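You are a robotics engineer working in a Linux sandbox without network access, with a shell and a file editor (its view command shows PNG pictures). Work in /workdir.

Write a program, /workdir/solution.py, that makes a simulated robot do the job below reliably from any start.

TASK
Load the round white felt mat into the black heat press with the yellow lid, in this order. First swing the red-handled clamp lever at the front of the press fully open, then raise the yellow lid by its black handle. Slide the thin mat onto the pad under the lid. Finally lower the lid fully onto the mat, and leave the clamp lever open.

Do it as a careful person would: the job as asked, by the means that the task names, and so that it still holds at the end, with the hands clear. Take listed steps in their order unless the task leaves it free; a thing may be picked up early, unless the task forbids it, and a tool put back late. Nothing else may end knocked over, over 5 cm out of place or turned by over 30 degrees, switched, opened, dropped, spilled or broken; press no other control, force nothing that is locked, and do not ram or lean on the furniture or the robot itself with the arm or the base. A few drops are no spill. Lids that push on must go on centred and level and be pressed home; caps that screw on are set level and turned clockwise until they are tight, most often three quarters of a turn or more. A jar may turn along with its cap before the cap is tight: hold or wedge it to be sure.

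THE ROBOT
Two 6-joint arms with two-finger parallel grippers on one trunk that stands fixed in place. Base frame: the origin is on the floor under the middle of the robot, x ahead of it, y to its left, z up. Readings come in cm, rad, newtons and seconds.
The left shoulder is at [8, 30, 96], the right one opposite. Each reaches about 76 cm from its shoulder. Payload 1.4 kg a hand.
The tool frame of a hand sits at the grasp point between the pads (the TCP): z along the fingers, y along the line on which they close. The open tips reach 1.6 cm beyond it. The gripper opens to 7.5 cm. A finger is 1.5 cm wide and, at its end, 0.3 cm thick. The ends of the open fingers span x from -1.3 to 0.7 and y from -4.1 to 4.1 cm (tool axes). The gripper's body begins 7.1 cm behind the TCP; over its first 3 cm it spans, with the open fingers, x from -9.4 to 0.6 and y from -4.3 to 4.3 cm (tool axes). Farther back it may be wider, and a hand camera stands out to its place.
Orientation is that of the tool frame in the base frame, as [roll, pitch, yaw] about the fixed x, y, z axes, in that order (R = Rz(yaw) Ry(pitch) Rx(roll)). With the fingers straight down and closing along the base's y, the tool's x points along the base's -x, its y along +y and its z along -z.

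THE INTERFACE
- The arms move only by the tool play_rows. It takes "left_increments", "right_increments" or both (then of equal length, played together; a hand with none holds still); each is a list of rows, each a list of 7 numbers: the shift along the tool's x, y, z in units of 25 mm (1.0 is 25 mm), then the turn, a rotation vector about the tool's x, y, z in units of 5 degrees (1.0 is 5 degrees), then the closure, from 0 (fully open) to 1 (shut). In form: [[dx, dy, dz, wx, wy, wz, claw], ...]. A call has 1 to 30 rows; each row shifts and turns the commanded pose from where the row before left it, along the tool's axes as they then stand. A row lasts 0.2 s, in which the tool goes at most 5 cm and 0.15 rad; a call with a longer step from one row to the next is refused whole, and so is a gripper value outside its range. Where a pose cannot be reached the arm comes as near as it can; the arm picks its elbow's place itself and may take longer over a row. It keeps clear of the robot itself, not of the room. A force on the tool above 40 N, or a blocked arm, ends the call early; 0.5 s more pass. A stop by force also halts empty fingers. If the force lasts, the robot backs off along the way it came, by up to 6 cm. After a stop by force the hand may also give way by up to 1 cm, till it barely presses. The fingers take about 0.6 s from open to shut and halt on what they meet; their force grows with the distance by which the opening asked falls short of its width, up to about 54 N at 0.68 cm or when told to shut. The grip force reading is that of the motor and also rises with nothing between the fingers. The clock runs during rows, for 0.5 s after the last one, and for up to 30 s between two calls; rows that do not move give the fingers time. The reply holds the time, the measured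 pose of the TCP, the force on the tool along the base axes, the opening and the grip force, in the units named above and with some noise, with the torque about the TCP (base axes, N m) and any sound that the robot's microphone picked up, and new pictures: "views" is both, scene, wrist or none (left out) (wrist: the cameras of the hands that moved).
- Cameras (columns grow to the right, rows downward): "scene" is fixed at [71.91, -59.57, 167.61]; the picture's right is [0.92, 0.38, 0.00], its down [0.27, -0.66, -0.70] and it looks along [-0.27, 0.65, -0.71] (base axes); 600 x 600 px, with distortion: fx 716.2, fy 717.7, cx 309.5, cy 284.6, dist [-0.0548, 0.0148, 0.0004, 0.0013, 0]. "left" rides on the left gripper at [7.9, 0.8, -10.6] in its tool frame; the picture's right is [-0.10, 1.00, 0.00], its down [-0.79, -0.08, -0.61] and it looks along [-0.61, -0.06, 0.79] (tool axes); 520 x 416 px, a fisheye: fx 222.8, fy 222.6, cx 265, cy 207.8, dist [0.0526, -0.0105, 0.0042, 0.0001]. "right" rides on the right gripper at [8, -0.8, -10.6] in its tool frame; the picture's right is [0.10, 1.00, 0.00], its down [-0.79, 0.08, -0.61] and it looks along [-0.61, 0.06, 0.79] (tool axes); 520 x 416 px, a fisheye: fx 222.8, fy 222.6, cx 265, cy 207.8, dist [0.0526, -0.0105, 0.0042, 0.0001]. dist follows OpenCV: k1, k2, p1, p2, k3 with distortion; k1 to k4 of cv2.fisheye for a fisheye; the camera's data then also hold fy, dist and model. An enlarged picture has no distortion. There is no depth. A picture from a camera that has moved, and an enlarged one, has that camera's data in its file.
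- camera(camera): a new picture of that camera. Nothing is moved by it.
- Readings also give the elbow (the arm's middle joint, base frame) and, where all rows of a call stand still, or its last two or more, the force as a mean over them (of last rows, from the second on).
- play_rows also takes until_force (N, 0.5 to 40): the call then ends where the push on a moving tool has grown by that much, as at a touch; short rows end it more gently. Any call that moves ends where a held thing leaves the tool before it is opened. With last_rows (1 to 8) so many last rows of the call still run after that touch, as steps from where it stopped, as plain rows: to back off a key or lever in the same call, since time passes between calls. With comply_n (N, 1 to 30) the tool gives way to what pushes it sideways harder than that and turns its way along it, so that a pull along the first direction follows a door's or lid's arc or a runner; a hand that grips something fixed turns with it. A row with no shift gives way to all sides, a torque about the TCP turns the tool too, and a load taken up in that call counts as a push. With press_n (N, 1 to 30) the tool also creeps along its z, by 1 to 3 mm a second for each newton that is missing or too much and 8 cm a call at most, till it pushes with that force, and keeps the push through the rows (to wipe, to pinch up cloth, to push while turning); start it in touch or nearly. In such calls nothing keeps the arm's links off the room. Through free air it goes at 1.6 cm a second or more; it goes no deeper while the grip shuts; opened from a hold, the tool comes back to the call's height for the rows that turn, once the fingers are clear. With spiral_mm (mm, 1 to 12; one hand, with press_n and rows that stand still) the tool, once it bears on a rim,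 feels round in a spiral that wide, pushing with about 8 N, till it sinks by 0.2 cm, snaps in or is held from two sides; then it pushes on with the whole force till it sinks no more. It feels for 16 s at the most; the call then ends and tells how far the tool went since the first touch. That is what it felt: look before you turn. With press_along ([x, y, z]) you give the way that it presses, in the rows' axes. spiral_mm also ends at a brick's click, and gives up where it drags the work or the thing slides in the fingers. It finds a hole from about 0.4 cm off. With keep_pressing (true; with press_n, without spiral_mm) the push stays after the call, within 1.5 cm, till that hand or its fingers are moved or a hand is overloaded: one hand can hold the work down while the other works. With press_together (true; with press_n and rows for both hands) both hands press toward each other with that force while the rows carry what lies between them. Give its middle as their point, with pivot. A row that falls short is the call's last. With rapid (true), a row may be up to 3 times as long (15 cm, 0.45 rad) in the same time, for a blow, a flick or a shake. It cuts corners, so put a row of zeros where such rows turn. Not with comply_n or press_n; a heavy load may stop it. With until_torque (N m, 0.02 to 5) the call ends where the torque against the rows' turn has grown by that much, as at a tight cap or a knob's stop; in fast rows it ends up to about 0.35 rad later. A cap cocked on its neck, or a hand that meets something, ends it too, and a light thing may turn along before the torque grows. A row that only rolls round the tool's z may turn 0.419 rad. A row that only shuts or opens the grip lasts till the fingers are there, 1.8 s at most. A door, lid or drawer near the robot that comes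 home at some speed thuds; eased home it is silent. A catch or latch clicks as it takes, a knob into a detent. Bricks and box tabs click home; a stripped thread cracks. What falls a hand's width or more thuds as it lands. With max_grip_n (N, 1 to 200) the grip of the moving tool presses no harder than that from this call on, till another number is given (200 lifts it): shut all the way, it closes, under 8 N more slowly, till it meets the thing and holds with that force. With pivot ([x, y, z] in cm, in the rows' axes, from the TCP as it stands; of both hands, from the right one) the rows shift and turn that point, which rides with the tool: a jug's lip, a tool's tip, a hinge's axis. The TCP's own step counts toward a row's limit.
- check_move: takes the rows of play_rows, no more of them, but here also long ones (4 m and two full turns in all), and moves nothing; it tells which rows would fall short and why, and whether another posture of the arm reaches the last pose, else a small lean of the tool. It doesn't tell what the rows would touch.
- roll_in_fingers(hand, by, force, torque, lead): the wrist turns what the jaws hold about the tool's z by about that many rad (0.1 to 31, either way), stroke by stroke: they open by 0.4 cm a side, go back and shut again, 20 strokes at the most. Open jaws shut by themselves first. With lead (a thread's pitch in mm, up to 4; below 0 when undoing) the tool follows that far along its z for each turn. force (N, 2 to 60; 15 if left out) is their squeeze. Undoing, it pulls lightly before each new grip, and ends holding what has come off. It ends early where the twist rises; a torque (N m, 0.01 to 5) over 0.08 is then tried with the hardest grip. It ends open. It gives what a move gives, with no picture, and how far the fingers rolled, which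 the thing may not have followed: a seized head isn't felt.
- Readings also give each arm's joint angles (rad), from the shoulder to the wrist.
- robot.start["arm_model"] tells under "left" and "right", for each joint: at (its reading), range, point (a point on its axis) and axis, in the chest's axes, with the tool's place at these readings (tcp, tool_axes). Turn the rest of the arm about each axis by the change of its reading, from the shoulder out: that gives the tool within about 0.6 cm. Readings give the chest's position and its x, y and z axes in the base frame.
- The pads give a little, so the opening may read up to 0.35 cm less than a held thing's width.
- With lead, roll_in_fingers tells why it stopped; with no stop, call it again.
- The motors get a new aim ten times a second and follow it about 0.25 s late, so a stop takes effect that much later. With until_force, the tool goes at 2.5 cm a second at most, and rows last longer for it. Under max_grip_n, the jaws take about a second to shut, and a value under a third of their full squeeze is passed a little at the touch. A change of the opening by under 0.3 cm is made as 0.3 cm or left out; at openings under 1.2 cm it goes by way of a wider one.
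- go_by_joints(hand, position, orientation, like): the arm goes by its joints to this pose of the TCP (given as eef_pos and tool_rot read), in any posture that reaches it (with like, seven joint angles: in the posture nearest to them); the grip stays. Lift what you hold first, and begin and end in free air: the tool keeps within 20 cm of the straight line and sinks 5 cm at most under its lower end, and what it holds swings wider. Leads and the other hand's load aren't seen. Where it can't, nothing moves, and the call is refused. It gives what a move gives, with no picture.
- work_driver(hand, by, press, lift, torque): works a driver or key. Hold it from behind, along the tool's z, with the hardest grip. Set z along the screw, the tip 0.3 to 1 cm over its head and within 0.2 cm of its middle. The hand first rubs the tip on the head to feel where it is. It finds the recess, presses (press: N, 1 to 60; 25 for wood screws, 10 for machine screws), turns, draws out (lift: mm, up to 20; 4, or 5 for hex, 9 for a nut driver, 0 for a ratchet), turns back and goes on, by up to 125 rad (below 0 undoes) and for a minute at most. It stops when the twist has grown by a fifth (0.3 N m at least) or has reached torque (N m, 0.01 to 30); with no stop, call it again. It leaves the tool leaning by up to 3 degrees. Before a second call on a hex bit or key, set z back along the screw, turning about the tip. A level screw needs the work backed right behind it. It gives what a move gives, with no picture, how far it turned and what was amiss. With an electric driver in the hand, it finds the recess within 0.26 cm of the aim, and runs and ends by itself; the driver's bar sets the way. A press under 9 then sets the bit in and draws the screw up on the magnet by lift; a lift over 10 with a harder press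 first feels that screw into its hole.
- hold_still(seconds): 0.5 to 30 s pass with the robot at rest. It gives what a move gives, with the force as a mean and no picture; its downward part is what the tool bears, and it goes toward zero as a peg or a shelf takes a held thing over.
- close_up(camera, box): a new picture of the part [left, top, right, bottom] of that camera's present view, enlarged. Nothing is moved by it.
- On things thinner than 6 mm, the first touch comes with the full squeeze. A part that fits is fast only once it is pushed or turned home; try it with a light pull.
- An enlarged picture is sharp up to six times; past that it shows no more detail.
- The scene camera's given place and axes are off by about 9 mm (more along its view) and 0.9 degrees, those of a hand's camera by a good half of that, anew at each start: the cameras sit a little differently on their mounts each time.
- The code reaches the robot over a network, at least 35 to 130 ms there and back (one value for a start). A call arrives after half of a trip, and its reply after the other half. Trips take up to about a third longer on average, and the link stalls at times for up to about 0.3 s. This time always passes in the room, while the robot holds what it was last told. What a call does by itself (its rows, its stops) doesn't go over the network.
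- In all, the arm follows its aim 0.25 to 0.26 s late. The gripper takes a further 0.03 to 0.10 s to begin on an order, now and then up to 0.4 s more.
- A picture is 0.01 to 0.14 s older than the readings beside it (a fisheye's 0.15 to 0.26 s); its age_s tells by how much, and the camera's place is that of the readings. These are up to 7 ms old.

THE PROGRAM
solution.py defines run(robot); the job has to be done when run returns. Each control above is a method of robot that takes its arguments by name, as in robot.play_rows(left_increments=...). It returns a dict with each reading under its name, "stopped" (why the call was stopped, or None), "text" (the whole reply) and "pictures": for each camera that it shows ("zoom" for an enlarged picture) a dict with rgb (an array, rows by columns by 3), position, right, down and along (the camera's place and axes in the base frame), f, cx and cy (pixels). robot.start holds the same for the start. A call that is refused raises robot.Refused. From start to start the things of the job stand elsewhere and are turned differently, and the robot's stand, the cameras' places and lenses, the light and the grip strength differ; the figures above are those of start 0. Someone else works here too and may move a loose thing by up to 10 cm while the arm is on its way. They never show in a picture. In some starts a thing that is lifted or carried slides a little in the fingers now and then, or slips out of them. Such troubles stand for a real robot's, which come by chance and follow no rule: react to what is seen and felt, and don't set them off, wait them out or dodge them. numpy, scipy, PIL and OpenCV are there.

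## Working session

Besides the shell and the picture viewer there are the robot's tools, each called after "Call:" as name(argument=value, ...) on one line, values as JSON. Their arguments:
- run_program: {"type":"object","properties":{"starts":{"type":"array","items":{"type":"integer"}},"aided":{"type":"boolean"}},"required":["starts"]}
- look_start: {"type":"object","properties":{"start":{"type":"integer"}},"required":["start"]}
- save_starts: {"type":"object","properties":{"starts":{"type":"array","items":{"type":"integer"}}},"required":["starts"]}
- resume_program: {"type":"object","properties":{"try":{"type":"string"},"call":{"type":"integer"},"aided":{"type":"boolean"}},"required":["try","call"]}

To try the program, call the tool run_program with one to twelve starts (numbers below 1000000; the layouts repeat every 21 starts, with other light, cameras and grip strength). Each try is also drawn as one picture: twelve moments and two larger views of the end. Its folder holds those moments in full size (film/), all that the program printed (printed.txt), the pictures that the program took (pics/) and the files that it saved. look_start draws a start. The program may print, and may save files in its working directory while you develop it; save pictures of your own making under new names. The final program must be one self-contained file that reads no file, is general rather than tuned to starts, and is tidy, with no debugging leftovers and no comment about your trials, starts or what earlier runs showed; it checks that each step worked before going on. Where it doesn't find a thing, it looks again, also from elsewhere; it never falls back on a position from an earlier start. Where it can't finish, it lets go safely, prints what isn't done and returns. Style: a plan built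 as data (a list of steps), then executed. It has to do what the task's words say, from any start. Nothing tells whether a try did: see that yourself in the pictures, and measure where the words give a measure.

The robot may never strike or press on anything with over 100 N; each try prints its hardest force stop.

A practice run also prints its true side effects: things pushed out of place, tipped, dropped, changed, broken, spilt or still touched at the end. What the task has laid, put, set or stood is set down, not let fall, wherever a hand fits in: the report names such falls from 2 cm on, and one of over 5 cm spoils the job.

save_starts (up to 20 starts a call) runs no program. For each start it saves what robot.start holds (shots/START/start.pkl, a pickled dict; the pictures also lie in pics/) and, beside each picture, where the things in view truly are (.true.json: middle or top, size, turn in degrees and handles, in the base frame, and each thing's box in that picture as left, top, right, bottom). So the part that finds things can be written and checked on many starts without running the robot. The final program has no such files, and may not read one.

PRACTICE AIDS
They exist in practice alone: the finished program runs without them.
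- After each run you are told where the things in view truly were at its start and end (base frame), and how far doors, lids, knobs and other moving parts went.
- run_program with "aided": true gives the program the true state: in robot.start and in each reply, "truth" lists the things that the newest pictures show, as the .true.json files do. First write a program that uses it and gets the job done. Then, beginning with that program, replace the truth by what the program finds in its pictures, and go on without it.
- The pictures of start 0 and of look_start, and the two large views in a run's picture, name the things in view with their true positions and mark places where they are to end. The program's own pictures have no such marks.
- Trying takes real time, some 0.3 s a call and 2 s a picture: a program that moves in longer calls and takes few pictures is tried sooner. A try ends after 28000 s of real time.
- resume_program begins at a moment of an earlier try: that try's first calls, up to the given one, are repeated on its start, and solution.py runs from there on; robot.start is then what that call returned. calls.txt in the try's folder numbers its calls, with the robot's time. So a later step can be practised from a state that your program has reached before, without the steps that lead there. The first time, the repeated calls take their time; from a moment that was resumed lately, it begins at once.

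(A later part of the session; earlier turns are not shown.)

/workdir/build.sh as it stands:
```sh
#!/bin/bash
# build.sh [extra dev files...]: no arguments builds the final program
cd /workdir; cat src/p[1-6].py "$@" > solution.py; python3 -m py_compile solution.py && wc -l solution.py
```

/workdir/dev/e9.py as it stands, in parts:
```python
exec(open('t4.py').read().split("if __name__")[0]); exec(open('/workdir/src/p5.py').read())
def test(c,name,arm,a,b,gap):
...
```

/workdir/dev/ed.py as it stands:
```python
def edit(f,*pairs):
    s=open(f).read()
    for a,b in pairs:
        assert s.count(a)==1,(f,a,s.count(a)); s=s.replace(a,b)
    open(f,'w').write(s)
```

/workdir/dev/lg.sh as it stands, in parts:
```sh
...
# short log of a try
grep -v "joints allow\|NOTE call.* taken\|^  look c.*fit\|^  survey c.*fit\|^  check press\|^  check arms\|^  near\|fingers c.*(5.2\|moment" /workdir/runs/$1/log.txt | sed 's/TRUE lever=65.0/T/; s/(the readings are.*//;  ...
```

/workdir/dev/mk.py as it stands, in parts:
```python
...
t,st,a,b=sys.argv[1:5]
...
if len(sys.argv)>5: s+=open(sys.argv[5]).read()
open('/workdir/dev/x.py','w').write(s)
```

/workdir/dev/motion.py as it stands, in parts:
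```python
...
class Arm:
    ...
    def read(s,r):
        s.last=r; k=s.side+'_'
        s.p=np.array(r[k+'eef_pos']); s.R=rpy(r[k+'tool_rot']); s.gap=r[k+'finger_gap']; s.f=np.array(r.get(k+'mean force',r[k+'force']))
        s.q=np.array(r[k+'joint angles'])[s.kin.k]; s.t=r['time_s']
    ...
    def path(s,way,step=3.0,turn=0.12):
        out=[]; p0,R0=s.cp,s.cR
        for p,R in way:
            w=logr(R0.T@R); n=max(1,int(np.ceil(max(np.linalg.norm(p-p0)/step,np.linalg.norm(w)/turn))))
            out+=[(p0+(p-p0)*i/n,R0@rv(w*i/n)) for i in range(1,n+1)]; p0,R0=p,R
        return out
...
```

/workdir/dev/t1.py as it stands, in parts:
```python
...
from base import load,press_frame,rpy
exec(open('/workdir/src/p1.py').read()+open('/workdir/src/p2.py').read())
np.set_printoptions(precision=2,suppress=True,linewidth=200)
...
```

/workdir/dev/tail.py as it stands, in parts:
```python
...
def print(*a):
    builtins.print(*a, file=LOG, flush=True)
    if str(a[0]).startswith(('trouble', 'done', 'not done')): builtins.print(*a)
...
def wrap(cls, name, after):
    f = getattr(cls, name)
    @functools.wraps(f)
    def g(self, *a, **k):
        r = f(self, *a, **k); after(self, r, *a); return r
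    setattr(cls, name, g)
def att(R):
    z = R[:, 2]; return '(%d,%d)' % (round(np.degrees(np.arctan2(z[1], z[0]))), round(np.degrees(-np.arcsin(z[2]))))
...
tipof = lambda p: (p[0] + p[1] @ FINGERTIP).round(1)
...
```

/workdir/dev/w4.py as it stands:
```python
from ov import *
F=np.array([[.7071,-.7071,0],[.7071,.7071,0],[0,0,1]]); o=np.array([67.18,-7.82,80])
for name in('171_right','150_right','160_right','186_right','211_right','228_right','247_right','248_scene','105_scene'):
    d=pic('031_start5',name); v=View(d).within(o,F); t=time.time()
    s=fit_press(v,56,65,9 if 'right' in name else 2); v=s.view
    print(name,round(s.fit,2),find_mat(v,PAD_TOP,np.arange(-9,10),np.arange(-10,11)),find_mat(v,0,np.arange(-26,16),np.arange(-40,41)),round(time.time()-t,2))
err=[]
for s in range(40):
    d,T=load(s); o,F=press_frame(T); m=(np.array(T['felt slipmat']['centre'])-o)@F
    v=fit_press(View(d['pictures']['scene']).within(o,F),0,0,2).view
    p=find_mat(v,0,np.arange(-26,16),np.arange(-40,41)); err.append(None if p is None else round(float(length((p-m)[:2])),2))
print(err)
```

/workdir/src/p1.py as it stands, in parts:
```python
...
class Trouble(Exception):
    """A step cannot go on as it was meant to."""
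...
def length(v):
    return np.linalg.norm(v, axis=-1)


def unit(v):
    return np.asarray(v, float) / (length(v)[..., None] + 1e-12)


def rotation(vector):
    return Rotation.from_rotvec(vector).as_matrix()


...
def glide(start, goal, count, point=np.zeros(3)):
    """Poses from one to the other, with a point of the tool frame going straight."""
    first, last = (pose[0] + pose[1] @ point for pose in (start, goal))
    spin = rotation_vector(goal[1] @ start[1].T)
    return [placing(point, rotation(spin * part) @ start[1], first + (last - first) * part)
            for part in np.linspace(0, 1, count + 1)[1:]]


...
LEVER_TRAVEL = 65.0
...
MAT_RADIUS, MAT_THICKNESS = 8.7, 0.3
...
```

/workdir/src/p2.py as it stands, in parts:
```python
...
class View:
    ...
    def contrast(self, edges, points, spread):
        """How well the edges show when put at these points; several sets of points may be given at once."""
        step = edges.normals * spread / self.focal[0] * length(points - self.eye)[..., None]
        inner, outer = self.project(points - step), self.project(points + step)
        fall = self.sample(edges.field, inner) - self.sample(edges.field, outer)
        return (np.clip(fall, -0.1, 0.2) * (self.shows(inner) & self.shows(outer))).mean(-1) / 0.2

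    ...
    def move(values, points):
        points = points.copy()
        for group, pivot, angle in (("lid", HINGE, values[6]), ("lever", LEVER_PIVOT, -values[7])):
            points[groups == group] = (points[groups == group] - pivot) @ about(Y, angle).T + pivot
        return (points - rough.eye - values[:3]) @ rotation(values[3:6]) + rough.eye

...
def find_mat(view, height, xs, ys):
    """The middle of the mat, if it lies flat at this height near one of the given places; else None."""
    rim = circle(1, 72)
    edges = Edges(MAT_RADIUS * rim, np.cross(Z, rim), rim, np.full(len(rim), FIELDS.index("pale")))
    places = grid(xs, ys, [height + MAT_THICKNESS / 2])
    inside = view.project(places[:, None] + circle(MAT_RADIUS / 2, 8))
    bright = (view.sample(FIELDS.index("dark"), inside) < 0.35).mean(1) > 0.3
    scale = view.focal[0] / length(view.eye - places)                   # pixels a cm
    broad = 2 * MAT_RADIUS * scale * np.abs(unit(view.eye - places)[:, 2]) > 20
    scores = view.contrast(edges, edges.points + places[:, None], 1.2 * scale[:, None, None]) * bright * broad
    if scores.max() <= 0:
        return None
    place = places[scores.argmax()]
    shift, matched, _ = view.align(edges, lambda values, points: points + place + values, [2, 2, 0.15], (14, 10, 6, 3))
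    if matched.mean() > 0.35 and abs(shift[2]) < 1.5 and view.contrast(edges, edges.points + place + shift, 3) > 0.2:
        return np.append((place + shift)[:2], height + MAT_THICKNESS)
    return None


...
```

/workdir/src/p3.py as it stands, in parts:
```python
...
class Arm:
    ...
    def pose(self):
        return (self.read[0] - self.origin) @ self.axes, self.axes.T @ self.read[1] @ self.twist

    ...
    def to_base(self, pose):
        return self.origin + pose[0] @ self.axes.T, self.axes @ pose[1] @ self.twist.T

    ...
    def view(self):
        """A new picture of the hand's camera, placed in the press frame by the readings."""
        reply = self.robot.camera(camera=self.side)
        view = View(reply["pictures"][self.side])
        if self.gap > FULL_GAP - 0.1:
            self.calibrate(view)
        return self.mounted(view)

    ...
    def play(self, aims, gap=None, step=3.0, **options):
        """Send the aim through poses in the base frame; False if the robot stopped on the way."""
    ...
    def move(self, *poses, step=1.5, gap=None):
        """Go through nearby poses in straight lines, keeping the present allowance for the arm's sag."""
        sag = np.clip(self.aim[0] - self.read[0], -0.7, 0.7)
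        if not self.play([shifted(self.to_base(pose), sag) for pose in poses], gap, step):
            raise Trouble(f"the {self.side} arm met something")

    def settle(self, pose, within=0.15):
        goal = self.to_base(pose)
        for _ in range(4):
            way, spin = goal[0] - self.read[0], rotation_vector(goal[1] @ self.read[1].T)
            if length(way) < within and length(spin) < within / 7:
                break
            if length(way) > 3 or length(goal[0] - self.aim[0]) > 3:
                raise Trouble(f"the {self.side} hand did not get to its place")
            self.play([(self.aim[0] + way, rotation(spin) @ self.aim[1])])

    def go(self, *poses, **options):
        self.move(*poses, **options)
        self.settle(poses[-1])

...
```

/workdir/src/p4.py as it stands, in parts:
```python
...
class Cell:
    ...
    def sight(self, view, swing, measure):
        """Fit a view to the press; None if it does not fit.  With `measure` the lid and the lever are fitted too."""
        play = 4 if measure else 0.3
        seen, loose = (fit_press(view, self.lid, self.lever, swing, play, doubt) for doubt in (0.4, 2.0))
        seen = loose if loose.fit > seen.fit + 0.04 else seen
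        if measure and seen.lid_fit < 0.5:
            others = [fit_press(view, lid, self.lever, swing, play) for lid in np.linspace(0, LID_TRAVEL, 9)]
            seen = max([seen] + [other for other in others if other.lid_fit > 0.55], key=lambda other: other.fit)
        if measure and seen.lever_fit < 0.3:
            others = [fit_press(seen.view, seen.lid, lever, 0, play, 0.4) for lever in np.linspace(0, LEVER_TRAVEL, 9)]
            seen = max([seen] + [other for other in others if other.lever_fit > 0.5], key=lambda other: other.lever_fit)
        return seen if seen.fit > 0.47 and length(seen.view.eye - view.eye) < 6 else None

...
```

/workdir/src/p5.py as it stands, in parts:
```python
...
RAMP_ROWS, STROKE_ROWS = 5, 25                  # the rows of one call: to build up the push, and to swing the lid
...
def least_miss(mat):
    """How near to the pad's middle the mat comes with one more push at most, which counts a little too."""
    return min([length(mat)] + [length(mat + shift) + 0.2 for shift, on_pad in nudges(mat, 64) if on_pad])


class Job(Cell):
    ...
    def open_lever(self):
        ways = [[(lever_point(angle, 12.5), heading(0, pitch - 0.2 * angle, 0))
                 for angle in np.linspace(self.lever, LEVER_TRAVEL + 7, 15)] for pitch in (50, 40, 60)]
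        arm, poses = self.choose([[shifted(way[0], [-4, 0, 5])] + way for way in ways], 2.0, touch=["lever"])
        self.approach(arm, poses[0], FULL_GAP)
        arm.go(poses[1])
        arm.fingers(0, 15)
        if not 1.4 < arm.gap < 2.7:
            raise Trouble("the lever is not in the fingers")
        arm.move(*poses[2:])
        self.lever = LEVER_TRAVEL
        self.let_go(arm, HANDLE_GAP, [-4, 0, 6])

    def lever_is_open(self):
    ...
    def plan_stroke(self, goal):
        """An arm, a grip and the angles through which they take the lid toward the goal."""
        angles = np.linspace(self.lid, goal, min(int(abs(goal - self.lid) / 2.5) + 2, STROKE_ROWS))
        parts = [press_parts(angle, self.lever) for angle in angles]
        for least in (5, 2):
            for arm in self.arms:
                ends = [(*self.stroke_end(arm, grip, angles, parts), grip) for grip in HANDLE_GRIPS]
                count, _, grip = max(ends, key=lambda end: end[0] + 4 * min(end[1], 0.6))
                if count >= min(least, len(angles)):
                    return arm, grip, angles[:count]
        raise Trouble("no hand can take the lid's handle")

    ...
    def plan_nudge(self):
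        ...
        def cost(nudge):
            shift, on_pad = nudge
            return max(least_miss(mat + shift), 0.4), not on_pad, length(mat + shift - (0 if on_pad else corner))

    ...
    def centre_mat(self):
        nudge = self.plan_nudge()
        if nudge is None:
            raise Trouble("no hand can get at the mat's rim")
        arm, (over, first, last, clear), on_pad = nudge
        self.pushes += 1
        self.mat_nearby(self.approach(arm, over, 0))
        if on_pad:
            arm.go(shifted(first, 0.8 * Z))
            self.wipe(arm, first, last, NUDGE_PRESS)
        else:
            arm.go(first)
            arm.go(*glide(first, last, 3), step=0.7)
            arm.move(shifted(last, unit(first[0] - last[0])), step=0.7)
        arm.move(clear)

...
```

```bash
cd /workdir && cat > /tmp/e4.py <<'EOF'
import sys; sys.path.insert(0,'/workdir/dev')
from ed import edit
edit('src/p4.py',('''        if measure and seen.lever_fit < 0.3:''','''        if measure and self.lever > 0 and seen.lever_fit < 0.3:'''))
edit('src/p5.py',
('''        arm.move(*poses[2:])
        self.lever = LEVER_TRAVEL
''','''        self.lever = LEVER_TRAVEL
        arm.move(*poses[2:])
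'''),
('LEVER_TRAVEL + 7, 15','LEVER_TRAVEL + 10, 15'),
('''        angles = np.linspace(self.lid, goal, min(int(abs(goal - self.lid) / 2.5) + 2, STROKE_ROWS))
''','''        count = min(int(abs(goal - self.lid) / 2) + 4, STROKE_ROWS)
        angles = goal + (self.lid - goal) * np.linspace(1, 0, count) ** (1 if goal > self.lid else 2)     # eased home
'''),
('''            return max(least_miss(mat + shift), 0.4), not on_pad, length''','''            miss = max(least_miss(mat + shift), 0.4) + 0.3 * self.pushes * (not on_pad)
            return miss, not on_pad, length'''))
edit('src/p2.py',
('''    place = places[scores.argmax()]
    shift, matched''','''    place = places[scores.argmax()]
    upper = np.sign(((edges.points + place - view.eye) * rim).sum(1) * (view.eye - place)[2])   # the far rim shows its top
    edges = edges._replace(points=edges.points + np.outer(upper, MAT_THICKNESS / 2 * Z))
    shift, matched'''))
EOF
python3 /tmp/e4.py; cat > dev/y.py <<'EOF'
wrap(Arm, 'play', lambda a, r, *k: print(f'    play c{a.robot.n} tip {tipof(a.pose)} {att(a.pose[1])} lead {(a.aim[0]-a.read[0])@a.axes} F {np.array(a.robot.last[a.side+"_force"])@a.axes} q {a.joints}'))
EOF
python3 dev/mk.py 036_start10 D 6 7 dev/y.py && ./build.sh dev/tail.py dev/x.py; cd dev; python3 w4.py
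```

```text
1430 solution.py
171_right 0.52 None [-15.33  23.04   0.3 ] 0.27
150_right 0.89 None [-15.41  22.95   0.3 ] 0.26
160_right 0.49 None [-15.77  22.44   0.3 ] 0.26
186_right 0.87 None [-17.    24.07   0.3 ] 0.26
211_right 0.52 [-2.32  6.06  7.5 ] None 0.27
228_right 0.55 [-1.98  2.24  7.5 ] None 0.25
247_right 0.55 [-0.04  0.26  7.5 ] None 0.25
248_scene 0.69 None None 0.23
105_scene 0.54 None [-3.31 22.49  0.3 ] 0.25
[0.31, 0.08, 0.41, 0.23, 0.07, 0.1, 0.28, 0.24, 0.31, 0.12, 0.22, 0.31, None, 0.22, 0.21, 0.31, 0.59, 0.25, 0.22, 0.34, 0.07, 0.11, 0.03, 0.25, 0.14, 0.13, 0.23, 0.22, 0.25, 0.34, 0.37, 0.32, 0.3, 0.16, None, 0.21, 0.24, 0.31, 0.03, 0.09]
```

Call:
resume_program(try="036_start10", call=97, aided=true)

```text
start 10: the program ran to its end; ended at 185 s after 39 calls; force stops 0; side effects: none; picture: runs/037_start10/film.png
truly, at the start (base frame, cm): heat press clamp lever middle [37.6, -53.0, 95.8], turned to -0.0 degrees (shut 0.0, open 65.0); heat press lid middle [51.9, -53.0, 89.9], turned to -0.0 degrees (shut 0.0, open 65.0); felt slipmat middle [41.3, -29.0, 80.1], turned -175.0 degrees; heat press pad top [52.0, -53.0, 87.2], turned -90.0 degrees; heat press switch middle [36.8, -62.5, 83.1], turned to -18.0 degrees (shut -18.0, open 18.0); heat press temperature knob middle [37.0, -57.5, 83.7], turned to -0.0 degrees (shut -135.0, open 135.0); sprung clamp tongue middle [39.5, -53.0, 90.0], slid to 0.22 (shut 0.0, open 0.5); sponge middle [32.0, 54.8, 92.6]; side plate middle [54.0, 57.8, 92.0], turned 90.0 degrees; heat press middle [55.0, -53.0, 88.0], turned -90.0 degrees; board wiper middle [48.0, -10.0, 81.5], turned 90.0 degrees; top tea unit drawer middle [54.9, 67.5, 78.7], slid to 0.0 (shut 0.0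, open 47.5)
truly, at the end (base frame, cm): heat press clamp lever middle [30.5, -53.0, 89.3], turned to 65.0 degrees (shut 0.0, open 65.0); heat press lid middle [56.3, -53.0, 102.4], turned to 55.7 degrees (shut 0.0, open 65.0); felt slipmat middle [51.7, -52.9, 87.3], turned 158.0 degrees; heat press pad top [52.0, -53.0, 87.2], turned -90.0 degrees; heat press temperature knob middle [37.0, -57.5, 83.7], turned to -0.0 degrees (shut -135.0, open 135.0); heat press middle [55.0, -53.0, 88.0], turned -90.0 degrees; sprung clamp tongue middle [49.6, -53.0, 112.9], slid to -0.0 (shut 0.0, open 0.5); heat press switch middle [36.8, -62.5, 83.1], turned to -18.0 degrees (shut -18.0, open 18.0); sponge middle [32.0, 54.8, 92.6]; desk fan speed dial middle [63.5, -23.0, 84.7], turned to 0.0 degrees (shut 0.0, open 120.0); desk fan vanes middle [66.3, -23.0, 106.5], turned to 0.0 degrees (shut 0.0, open 180.0); desk fan middle [70.5, -23.0, 99.9], turned -90.0 degrees; board wiper middle [48.0, -10.0, 81.5], turned 90.0 degrees; side plate middle [54.0, 57.8, 92.0], turned 90.0 degrees
truly, parts that move: heat press clamp lever turns from 0 (shut) to 65 (open) degrees: -0 at the start, -0 to 65 on the way, 65 at the end; heat press lid turns from 0 (shut) to 65 (open) degrees: -0 at the start, -0 to 56.1 on the way, 55.7 at the end; heat press switch turns from -18 (shut) to 18 (open) degrees: -18 at the start, -18 to -18 on the way, -18 at the end; heat press temperature knob turns from -135 (shut) to 135 (open) degrees: -0 at the start, -0 to -0 on the way, -0 at the end; sprung clamp tongue slides from 0 (shut) to 5 (open) mm: 2.2 at the start, -0 to 2.2 on the way, -0 at the end; top tea unit drawer slides from 0 (shut) to 475 (open) mm: 0 at the start, 0 to 0 on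 the way, 0 at the end; desk fan speed dial turns from 0 (shut) to 120 (open) degrees: 0 at the start, 0 to 0 on the way, 0 at the end; desk fan vanes turns from 0 (shut) to 180 (open) degrees: 0 at the start, 0 to 0 on the way, 0 at the end
trouble: the right hand did not get to its place
trouble: the mat is no longer where it was
```

```bash
cd /workdir && sed 's/TRUE lever=65.0/T/' runs/037_start10/log.txt | cut -c1-170 | head -48
```

```text
  look c6 r [-9.3 16.8 14.5](-65,19) fit 0.86 0.91 0.00 lid 55.9 lever 65.0 org [ 51.8 -52.8  79.9] tw [-0.1  0.2 -0.4]
  look c7 r [-9.3 16.8 14.5](-65,19) fit 0.86 0.91 0.00 lid 56.0 lever 65.0 org [ 51.8 -52.8  79.9] tw [-0.2  0.2 -0.5]
  mat [-1.65  7.53  7.5 ] T lid=56.0 mat=[-1.8  7.6  7.3] tilt=0
slide the mat to the middle of the pad
  nudge right (-70,36) [-1.3 18.2  6.6] [-1.5 11.4  6.6] outside
    play c8 tip [-2.7 22.  12.8] (-70,35) lead [ 0.1   0.01 -0.19] F [-5.8 -3.1 -2. ] q [0.26 0.49 1.5  1.02 2.52 1.42]
  look c9 r [-3.1 23.  14. ](-71,34) fit 0.77 0.86 0.65 lid 56.0 lever 65.0 org [ 51.9 -52.9  80.1] tw [ 0.8 -0.8 -0.5]
    play c10 tip [-2.6 22.1 12.2] (-70,36) lead [ 0.04 -0.05  0.25] F [-4.4 -0.9 -1.6] q [0.25 0.49 1.51 0.99 2.5  1.4 ]
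    play c11 tip [-2.7 22.  12.3] (-70,36) lead [0.07 0.   0.58] F [ 2.9  2.6 -1.8] q [0.25 0.49 1.51 0.99 2.49 1.4 ]
    play c12 tip [-2.7 22.  12.4] (-70,36) lead [0.14 0.04 0.81] F [ 0.   0.4 -1.8] q [0.25 0.49 1.5  1.   2.49 1.4 ]
    play c13 tip [-2.5 22.1 12.9] (-69,36) lead [-0.   -0.04  0.5 ] F [ 2.5  1.2 -0.1] q [0.25 0.47 1.5  0.99 2.49 1.39]
    play c14 tip [-2.8 22.  12.8] (-70,36) lead [ 0.1  -0.04  0.26] F [-1.  -1.   0.4] q [0.25 0.47 1.5  1.   2.49 1.4 ]
  near [-1.73  7.69  7.5 ] T lid=56.0 mat=[-1.8  7.6  7.3] tilt=0
    play c15 tip [-0.9 18.3  7.5] (-69,36) lead [-0.27 -0.09 -0.61] F [3.8 1.6 1.8] q [0.15 0.53 1.66 0.66 2.47 1.23]
    play c16 tip [-1.4 18.1  6.6] (-70,36) lead [-0.19 -0.   -0.57] F [3.4 1.3 1.4] q [0.15 0.54 1.68 0.65 2.47 1.23]
    play c17 tip [-1.7 12.6  5.7] (-69,37) lead [ 0.03 -1.1   0.33] F [3.4 5.3 1.6] q [0.01 0.49 1.8  0.41 2.4  1.  ]
    play c18 tip [-1.7 12.4  5.9] (-69,38) lead [ 0.17 -2.02  1.04] F [-0.2  5.8 -1. ] q [-0.01  0.48  1.8   0.41  2.37  0.99]
    play c19 tip [-1.6 12.1  6.2] (-69,38) lead [ 0.24 -2.68  1.47] F [ 3.4  6.4 -0.2] q [-0.01  0.48  1.79  0.41  2.38  1.  ]
    play c20 tip [-1.5 10.4  7.1] (-71,35) lead [ 0.23 -1.67  1.04] F [2.8 4.6 1.5] q [-0.04  0.47  1.78  0.4   2.42  0.99]
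trouble: the right hand did not get to its place
    play c21 tip [-1.5 10.6  7. ] (-71,36) lead [-0.02 -0.21  0.11] F [2.3 1.5 0.8] q [-0.03  0.47  1.78  0.4   2.41  0.99]
    play c22 tip [-2.9 13.3  8.6] (-72,36) lead [0.25 0.18 0.8 ] F [-0.3 -1.2 -2.5] q [0.03 0.43 1.76 0.57 2.43 1.09]
  check centre_mat False lid=56.0 lever=65.0 T lid=55.8 mat=[-2.   1.1  7.3] tilt=0
  look c23 r [-3.3 14.2  9.8](-72,37) fit 0.57 0.50 0.52 lid 55.9 lever 65.0 org [ 52.  -53.   80.4] tw [ 1.5  0.  -0.3]
  mat [-1.79  4.36  7.5 ] T lid=55.8 mat=[-2.   1.1  7.3] tilt=0
slide the mat to the middle of the pad
  nudge right (-70,36) [-0.7 15.   6.6] [-1.  11.4  6.6] outside
    play c24 tip [-2.3 18.8 12.7] (-70,36) lead [ 0.23  0.01 -0.07] F [-2.7 -2.3 -1.8] q [0.17 0.43 1.58 0.85 2.47 1.24]
  look c25 r [-2.4 19.5 14.3](-70,36) fit 0.71 0.62 0.64 lid 55.9 lever 65.1 org [ 51.8 -52.9  80.3] tw [ 1.5 -0.3 -0.2]
    play c26 tip [-2.  18.7 12.7] (-70,36) lead [ 0.2   0.09 -0.16] F [-3.5 -1.6 -0.3] q [0.17 0.43 1.57 0.85 2.47 1.24]
trouble: the mat is no longer where it was
    play c27 tip [-2.  18.6 12.7] (-70,36) lead [ 0.02  0.11 -0.06] F [3.4 1.4 0.5] q [0.16 0.43 1.57 0.85 2.47 1.24]
    play c28 tip [-2.  18.7 12.7] (-70,36) lead [ 0.02  0.06 -0.04] F [ 0.  -1.1  0.1] q [0.17 0.43 1.57 0.85 2.47 1.24]
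  check centre_mat False lid=56.0 lever=65.0 T lid=55.8 mat=[-2.   1.1  7.3] tilt=0
  look c29 r [-2.4 19.6 14.2](-70,36) fit 0.71 0.60 0.64 lid 55.8 lever 65.1 org [ 51.8 -52.9  80.2] tw [ 1.6 -0.3 -0.2]
  mat [-1.99  0.85  7.5 ] T lid=55.8 mat=[-2.   1.1  7.3] tilt=0
slide the mat to the middle of the pad
  nudge right (-70,36) [-9.8  6.6  7.2] [-7.6  5.   7.2] pad
    play c30 tip [-11.2  10.3  13. ] (-70,36) lead [-0.02  0.09  0.16] F [3.6 0.6 1.8] q [-0.06  0.03  2.1   0.49  2.39  0.92]
  look c31 r [-11.6  11.3  14.4](-70,37) fit 0.81 1.00 0.61 lid 55.8 lever 65.0 org [ 51.9 -53.1  80.3] tw [ 1.2  0.6 -0.2]
    play c32 tip [-11.3  10.4  13. ] (-70,36) lead [0.03 0.1  0.28] F [ 2.5  1.3 -0.9] q [-0.06  0.03  2.1   0.49  2.4   0.92]
  near [-1.86  0.89  7.5 ] T lid=55.8 mat=[-2.   1.1  7.3] tilt=0
    play c33 tip [-9.7  6.6  8.7] (-70,35) lead [-0.1   0.02 -0.41] F [1.7 0.9 1.4] q [-0.17  0.15  2.19  0.17  2.35  0.79]
    play c34 tip [-9.8  6.6  7.9] (-70,36) lead [-0.15  0.02 -0.35] F [0.6 0.6 1.7] q [-0.17  0.16  2.2   0.15  2.34  0.78]
    play c35 tip [-10.    6.6   7.3] (-70,36) lead [-0.45  0.18 -1.  ] F [-3.8  0.4  3.1] q [-0.17  0.17  2.22  0.13  2.34  0.78]
    play c36 tip [-7.8  4.9  7.3] (-70,36) lead [-0.17  0.24 -0.85] F [-4.1  0.9  1.3] q [-0.21  0.25  2.13  0.1   2.33  0.74]
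    play c37 tip [-8.2  5.   8. ] (-71,36) lead [0.25 0.01 0.67] F [-0.3  0.9 -2.6] q [-0.21  0.23  2.11  0.16  2.33  0.74]
  wiped to [-8.2  5.   8. ] for [-7.6  5.   7.2]
```

```bash
cd /workdir && cat > /tmp/e5.py <<'EOF'
import sys; sys.path.insert(0,'/workdir/dev')
from ed import edit
edit('src/p2.py',
('''    broad = 2 * MAT_RADIUS * scale * np.abs(unit(view.eye - places)[:, 2]) > 20
    scores = view.contrast(edges, edges.points + places[:, None], 1.2 * scale[:, None, None]) * bright * broad
    if scores.max() <= 0:
        return None
''','''    breadth = 2 * MAT_RADIUS * scale * np.abs(unit(view.eye - places)[:, 2])
    scores = view.contrast(edges, edges.points + places[:, None], 1.2 * scale[:, None, None]) * bright * (breadth > 8)
    if scores.max() <= 0 or breadth[scores.argmax()] < 22:
        return None
'''))
edit('src/p3.py',
('''        sag = np.clip(self.aim[0] - self.read[0], -0.7, 0.7)
''','''        sag = np.clip(self.aim[0] - self.read[0], [-0.7, -0.7, 0.0], 0.7)
'''),
('''    def settle(self, pose, within=0.15):
        goal = self.to_base(pose)
        for _ in range(4):
''','''    def settle(self, pose, rounds=4, within=0.15):
        goal = self.to_base(pose)
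        for _ in range(rounds):
'''),
('''            self.play([(self.aim[0] + way, rotation(spin) @ self.aim[1])])
''','''            if not self.play([(self.aim[0] + way, rotation(spin) @ self.aim[1])]):
                raise Trouble(f"the {self.side} arm met something")
'''))
edit('src/p5.py',
('''            arm.go(*glide(first, last, 3), step=0.7)
''','''            for pose in glide(first, last, int(length(last[0] - first[0]) / 1.8) + 1):
                arm.move(pose, step=0.7)
                arm.settle(pose, rounds=1)
'''))
EOF
python3 /tmp/e5.py;  ./build.sh dev/tail.py dev/x.py; cd dev; python3 w4.py
```

```text
1433 solution.py
171_right 0.52 None [-15.33  23.04   0.3 ] 0.22
150_right 0.89 None [-15.41  22.95   0.3 ] 0.2
160_right 0.49 None [-15.77  22.44   0.3 ] 0.2
186_right 0.87 None [-17.    24.07   0.3 ] 0.2
211_right 0.52 [-2.32  6.06  7.5 ] None 0.21
228_right 0.55 [-1.98  2.24  7.5 ] None 0.2
247_right 0.55 [-0.04  0.26  7.5 ] None 0.19
248_scene 0.69 None None 0.19
105_scene 0.54 None [-3.31 22.49  0.3 ] 0.19
[0.31, 0.08, 0.41, 0.23, 0.07, 0.1, 0.28, 0.24, 0.31, 0.12, 0.22, 0.31, None, 0.22, 0.21, 0.31, 0.59, 0.25, 0.22, 0.34, 0.07, 0.11, 0.03, 0.25, 0.14, 0.13, 0.23, 0.22, 0.25, 0.34, 0.37, 0.32, 0.3, 0.16, None, 0.21, 0.24, 0.31, 0.03, 0.09]
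```

Call:
resume_program(try="036_start10", call=97, aided=true)

```text
start 10: the program ran to its end; ended at 185 s after 40 calls; force stops 0; side effects: none; picture: runs/038_start10/film.png
truly, at the start (base frame, cm): heat press clamp lever middle [37.6, -53.0, 95.8], turned to -0.0 degrees (shut 0.0, open 65.0); heat press lid middle [51.9, -53.0, 89.9], turned to -0.0 degrees (shut 0.0, open 65.0); felt slipmat middle [41.3, -29.0, 80.1], turned -175.0 degrees; heat press pad top [52.0, -53.0, 87.2], turned -90.0 degrees; heat press switch middle [36.8, -62.5, 83.1], turned to -18.0 degrees (shut -18.0, open 18.0); heat press temperature knob middle [37.0, -57.5, 83.7], turned to -0.0 degrees (shut -135.0, open 135.0); sprung clamp tongue middle [39.5, -53.0, 90.0], slid to 0.22 (shut 0.0, open 0.5); sponge middle [32.0, 54.8, 92.6]; side plate middle [54.0, 57.8, 92.0], turned 90.0 degrees; heat press middle [55.0, -53.0, 88.0], turned -90.0 degrees; board wiper middle [48.0, -10.0, 81.5], turned 90.0 degrees; top tea unit drawer middle [54.9, 67.5, 78.7], slid to 0.0 (shut 0.0, open 47.5)
truly, at the end (base frame, cm): heat press clamp lever middle [30.5, -53.0, 89.3], turned to 65.0 degrees (shut 0.0, open 65.0); heat press lid middle [56.3, -53.0, 102.4], turned to 55.6 degrees (shut 0.0, open 65.0); felt slipmat middle [51.9, -52.8, 87.3], turned 156.0 degrees; heat press pad top [52.0, -53.0, 87.2], turned -90.0 degrees; heat press middle [55.0, -53.0, 88.0], turned -90.0 degrees; heat press temperature knob middle [37.0, -57.5, 83.7], turned to -0.0 degrees (shut -135.0, open 135.0); sprung clamp tongue middle [49.6, -53.0, 112.9], slid to -0.0 (shut 0.0, open 0.5); heat press switch middle [36.8, -62.5, 83.1], turned to -18.0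 degrees (shut -18.0, open 18.0); sponge middle [32.0, 54.8, 92.6]; desk fan speed dial middle [63.5, -23.0, 84.7], turned to 0.0 degrees (shut 0.0, open 120.0); desk fan vanes middle [66.3, -23.0, 106.5], turned to 0.0 degrees (shut 0.0, open 180.0); desk fan middle [70.5, -23.0, 99.9], turned -90.0 degrees; board wiper middle [48.0, -10.0, 81.5], turned 90.0 degrees; side plate middle [54.0, 57.8, 92.0], turned 90.0 degrees
truly, parts that move: heat press clamp lever turns from 0 (shut) to 65 (open) degrees: -0 at the start, -0 to 65 on the way, 65 at the end; heat press lid turns from 0 (shut) to 65 (open) degrees: -0 at the start, -0 to 56 on the way, 55.6 at the end; heat press switch turns from -18 (shut) to 18 (open) degrees: -18 at the start, -18 to -18 on the way, -18 at the end; heat press temperature knob turns from -135 (shut) to 135 (open) degrees: -0 at the start, -0 to -0 on the way, -0 at the end; sprung clamp tongue slides from 0 (shut) to 5 (open) mm: 2.2 at the start, -0 to 2.2 on the way, -0 at the end; top tea unit drawer slides from 0 (shut) to 475 (open) mm: 0 at the start, 0 to 0 on the way, 0 at the end; desk fan speed dial turns from 0 (shut) to 120 (open) degrees: 0 at the start, 0 to 0 on the way, 0 at the end; desk fan vanes turns from 0 (shut) to 180 (open) degrees: 0 at the start, 0 to 0 on the way, 0 at the end
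```

```bash
cd /workdir && sed 's/TRUE lever=65.0/T/; s/ q \[.*//' runs/038_start10/log.txt | cut -c1-150 | sed -n 11,50p
```

```text
    play c13 tip [-2.6 22.  12.7] (-70,36) lead [-0.03  0.07  0.38] F [3.4 1.4 0.8]
    play c14 tip [-2.6 22.  12.7] (-70,36) lead [-0.11  0.06  0.29] F [3.7 2.4 0.1]
  near [-1.74  7.75  7.5 ] T lid=56.0 mat=[-1.8  7.6  7.3] tilt=0
    play c15 tip [-1.  18.3  7.6] (-69,36) lead [-0.37 -0.01 -0.67] F [-4.9 -0.3  0.3]
    play c16 tip [-1.4 18.2  6.6] (-70,36) lead [-0.24  0.03 -0.67] F [0.2 0.6 1.9]
    play c17 tip [-1.6 16.5  6.3] (-71,36) lead [0.03 0.04 0.38] F [ 3.   2.  -0.4]
    play c18 tip [-1.4 16.6  6.6] (-70,36) lead [ 0.09 -0.07  0.39] F [ 4.9  2.6 -0.6]
    play c19 tip [-1.4 14.9  6.6] (-71,36) lead [ 0.05 -0.13  0.49] F [2.  0.6 0.2]
    play c20 tip [-1.4 13.2  6.8] (-70,36) lead [-0.07 -0.25  0.35] F [ 3.2  1.6 -0.4]
    play c21 tip [-1.4 13.1  6.8] (-70,36) lead [-0.11 -0.23  0.24] F [ 7.5  1.6 -1.2]
    play c22 tip [-1.4 11.5  6.9] (-70,36) lead [-0.18 -0.27 -0.02] F [4.7 2.6 1. ]
    play c23 tip [-1.5 11.5  6.9] (-70,36) lead [-0.24 -0.31 -0.23] F [-0.5  1.4  1.1]
    play c24 tip [-1.3 12.   6.9] (-69,36) lead [-0.37  0.16 -0.21] F [ 2.6 -0.7  0.1]
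    play c25 tip [-3.5 16.3 11.7] (-71,37) lead [0.24 0.09 0.9 ] F [-0.7 -2.2 -2.9]
  -> c25 t=169.6 Fmax=9 lid=56.0 held=None
  look c26 r [-3.8 17.2 13. ](-71,37) fit 0.74 0.55 0.60 lid 55.8 lever 65.0 org [ 51.9 -53.   80.3] tw [ 1.5 -0.1 -0.1]
  mat [-2.33  2.53  7.5 ] T lid=55.8 mat=[-2.3  2.5  7.3] tilt=0
slide the mat to the middle of the pad
  nudge right (-70,36) [-8.8  9.7  7.2] [-6.1  6.7  7.2] pad
    play c27 tip [-10.2  13.6  13. ] (-71,36) lead [-0.02 -0.07  0.18] F [3.2 2.1 0.8]
  look c28 r [-10.5  14.7  14.4](-70,36) fit 0.80 0.90 0.78 lid 55.8 lever 65.0 org [ 51.8 -53.2  80.3] tw [ 1.1  0.1 -0.3]
    play c29 tip [-10.2  13.6  13.2] (-70,36) lead [ 0.01 -0.09  0.12] F [3.2 1.6 0.2]
  near [-2.24  2.48  7.5 ] T lid=55.8 mat=[-2.3  2.5  7.3] tilt=0
    play c30 tip [-8.7  9.6  8.7] (-70,36) lead [-0.09  0.07 -0.56] F [-0.1  0.   2.5]
    play c31 tip [-8.9  9.6  7.9] (-70,36) lead [-0.05  0.21 -0.48] F [-0.4  1.3  3.4]
    play c32 tip [-8.8  9.8  7.8] (-70,36) lead [-0.07  0.18 -0.31] F [-1.3 -0.2  1. ]
    play c33 tip [-8.8  9.7  7.8] (-70,36) lead [-0.06  0.18 -0.15] F [-0.7 -1.1 -1.9]
    play c34 tip [-9.   9.8  7.8] (-70,36) lead [0.06 0.08 0.09] F [-6.5 -2.4 -2. ]
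    play c35 tip [-8.9  9.8  7.2] (-70,36) lead [-0.47  0.13 -0.87] F [-0.6  0.3  3.3]
    play c36 tip [-6.6  6.7  7.2] (-71,36) lead [ 0.05  0.1  -0.8 ] F [-4.   0.8  1.2]
    play c37 tip [-6.1  6.6  7.2] (-70,35) lead [-0.07  0.2  -0.8 ] F [-5.   0.6  0.9]
    play c38 tip [-6.6  6.8  8. ] (-71,36) lead [0.33 0.01 0.7 ] F [ 0.   1.2 -2.8]
  wiped to [-6.6  6.8  8. ] for [-6.1  6.7  7.2]
    play c39 tip [-8.1 11.2 13.1] (-70,37) lead [0.22 0.06 0.72] F [-0.2 -1.  -2.8]
  -> c39 t=184.7 Fmax=7 lid=56.0 held=None
  look c40 r [-8.4 11.9 14.6](-70,37) fit 0.78 0.90 0.50 lid 55.7 lever 65.1 org [ 51.8 -53.   80.4] tw [1.2 0.8 0.1]
  mat [ 0.15 -0.05  7.5 ] T lid=55.6 mat=[-0.1  0.2  7.3] tilt=0
[]
```

```bash
cd /workdir && ./build.sh dev/tail.py && cat > dev/sm.sh <<'EOF'
#!/bin/bash
# one line per try of a run: lid strokes, draws, takes, lays, nudges, lowerings, stops, thuds
for d in /workdir/runs/$1_start*; do f=$d/log.txt
echo "$(basename $d) lever=$(grep -c '^open the' $f) raise=$(grep -c '^raise' $f) draw=$(grep -c '^draw' $f) take=$(grep -c '^take the mat' $f) lay=$(grep -c '^lay' $f) nudge=$(grep -c '^slide' $f) lower=$(grep -c '^lower' $f) force=$(grep -c 'passed its limit' $f) slip=$(grep -c 'left the tool' $f) reach=$(grep -c 'out of reach' $f) thud=$(grep -c thud $f) nofit=$(grep -c ' None org\|survey c[0-9]* None' $f) up=$(grep 'lid_is_up True' $f | sed 's/.*TRUE//' | cut -c1-21) end=$(grep 'lid_is_down True' $f | sed 's/.*TRUE//; s/ tilt=0//')"
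done
EOF
chmod +x dev/sm.sh
```

```text
1430 solution.py
```

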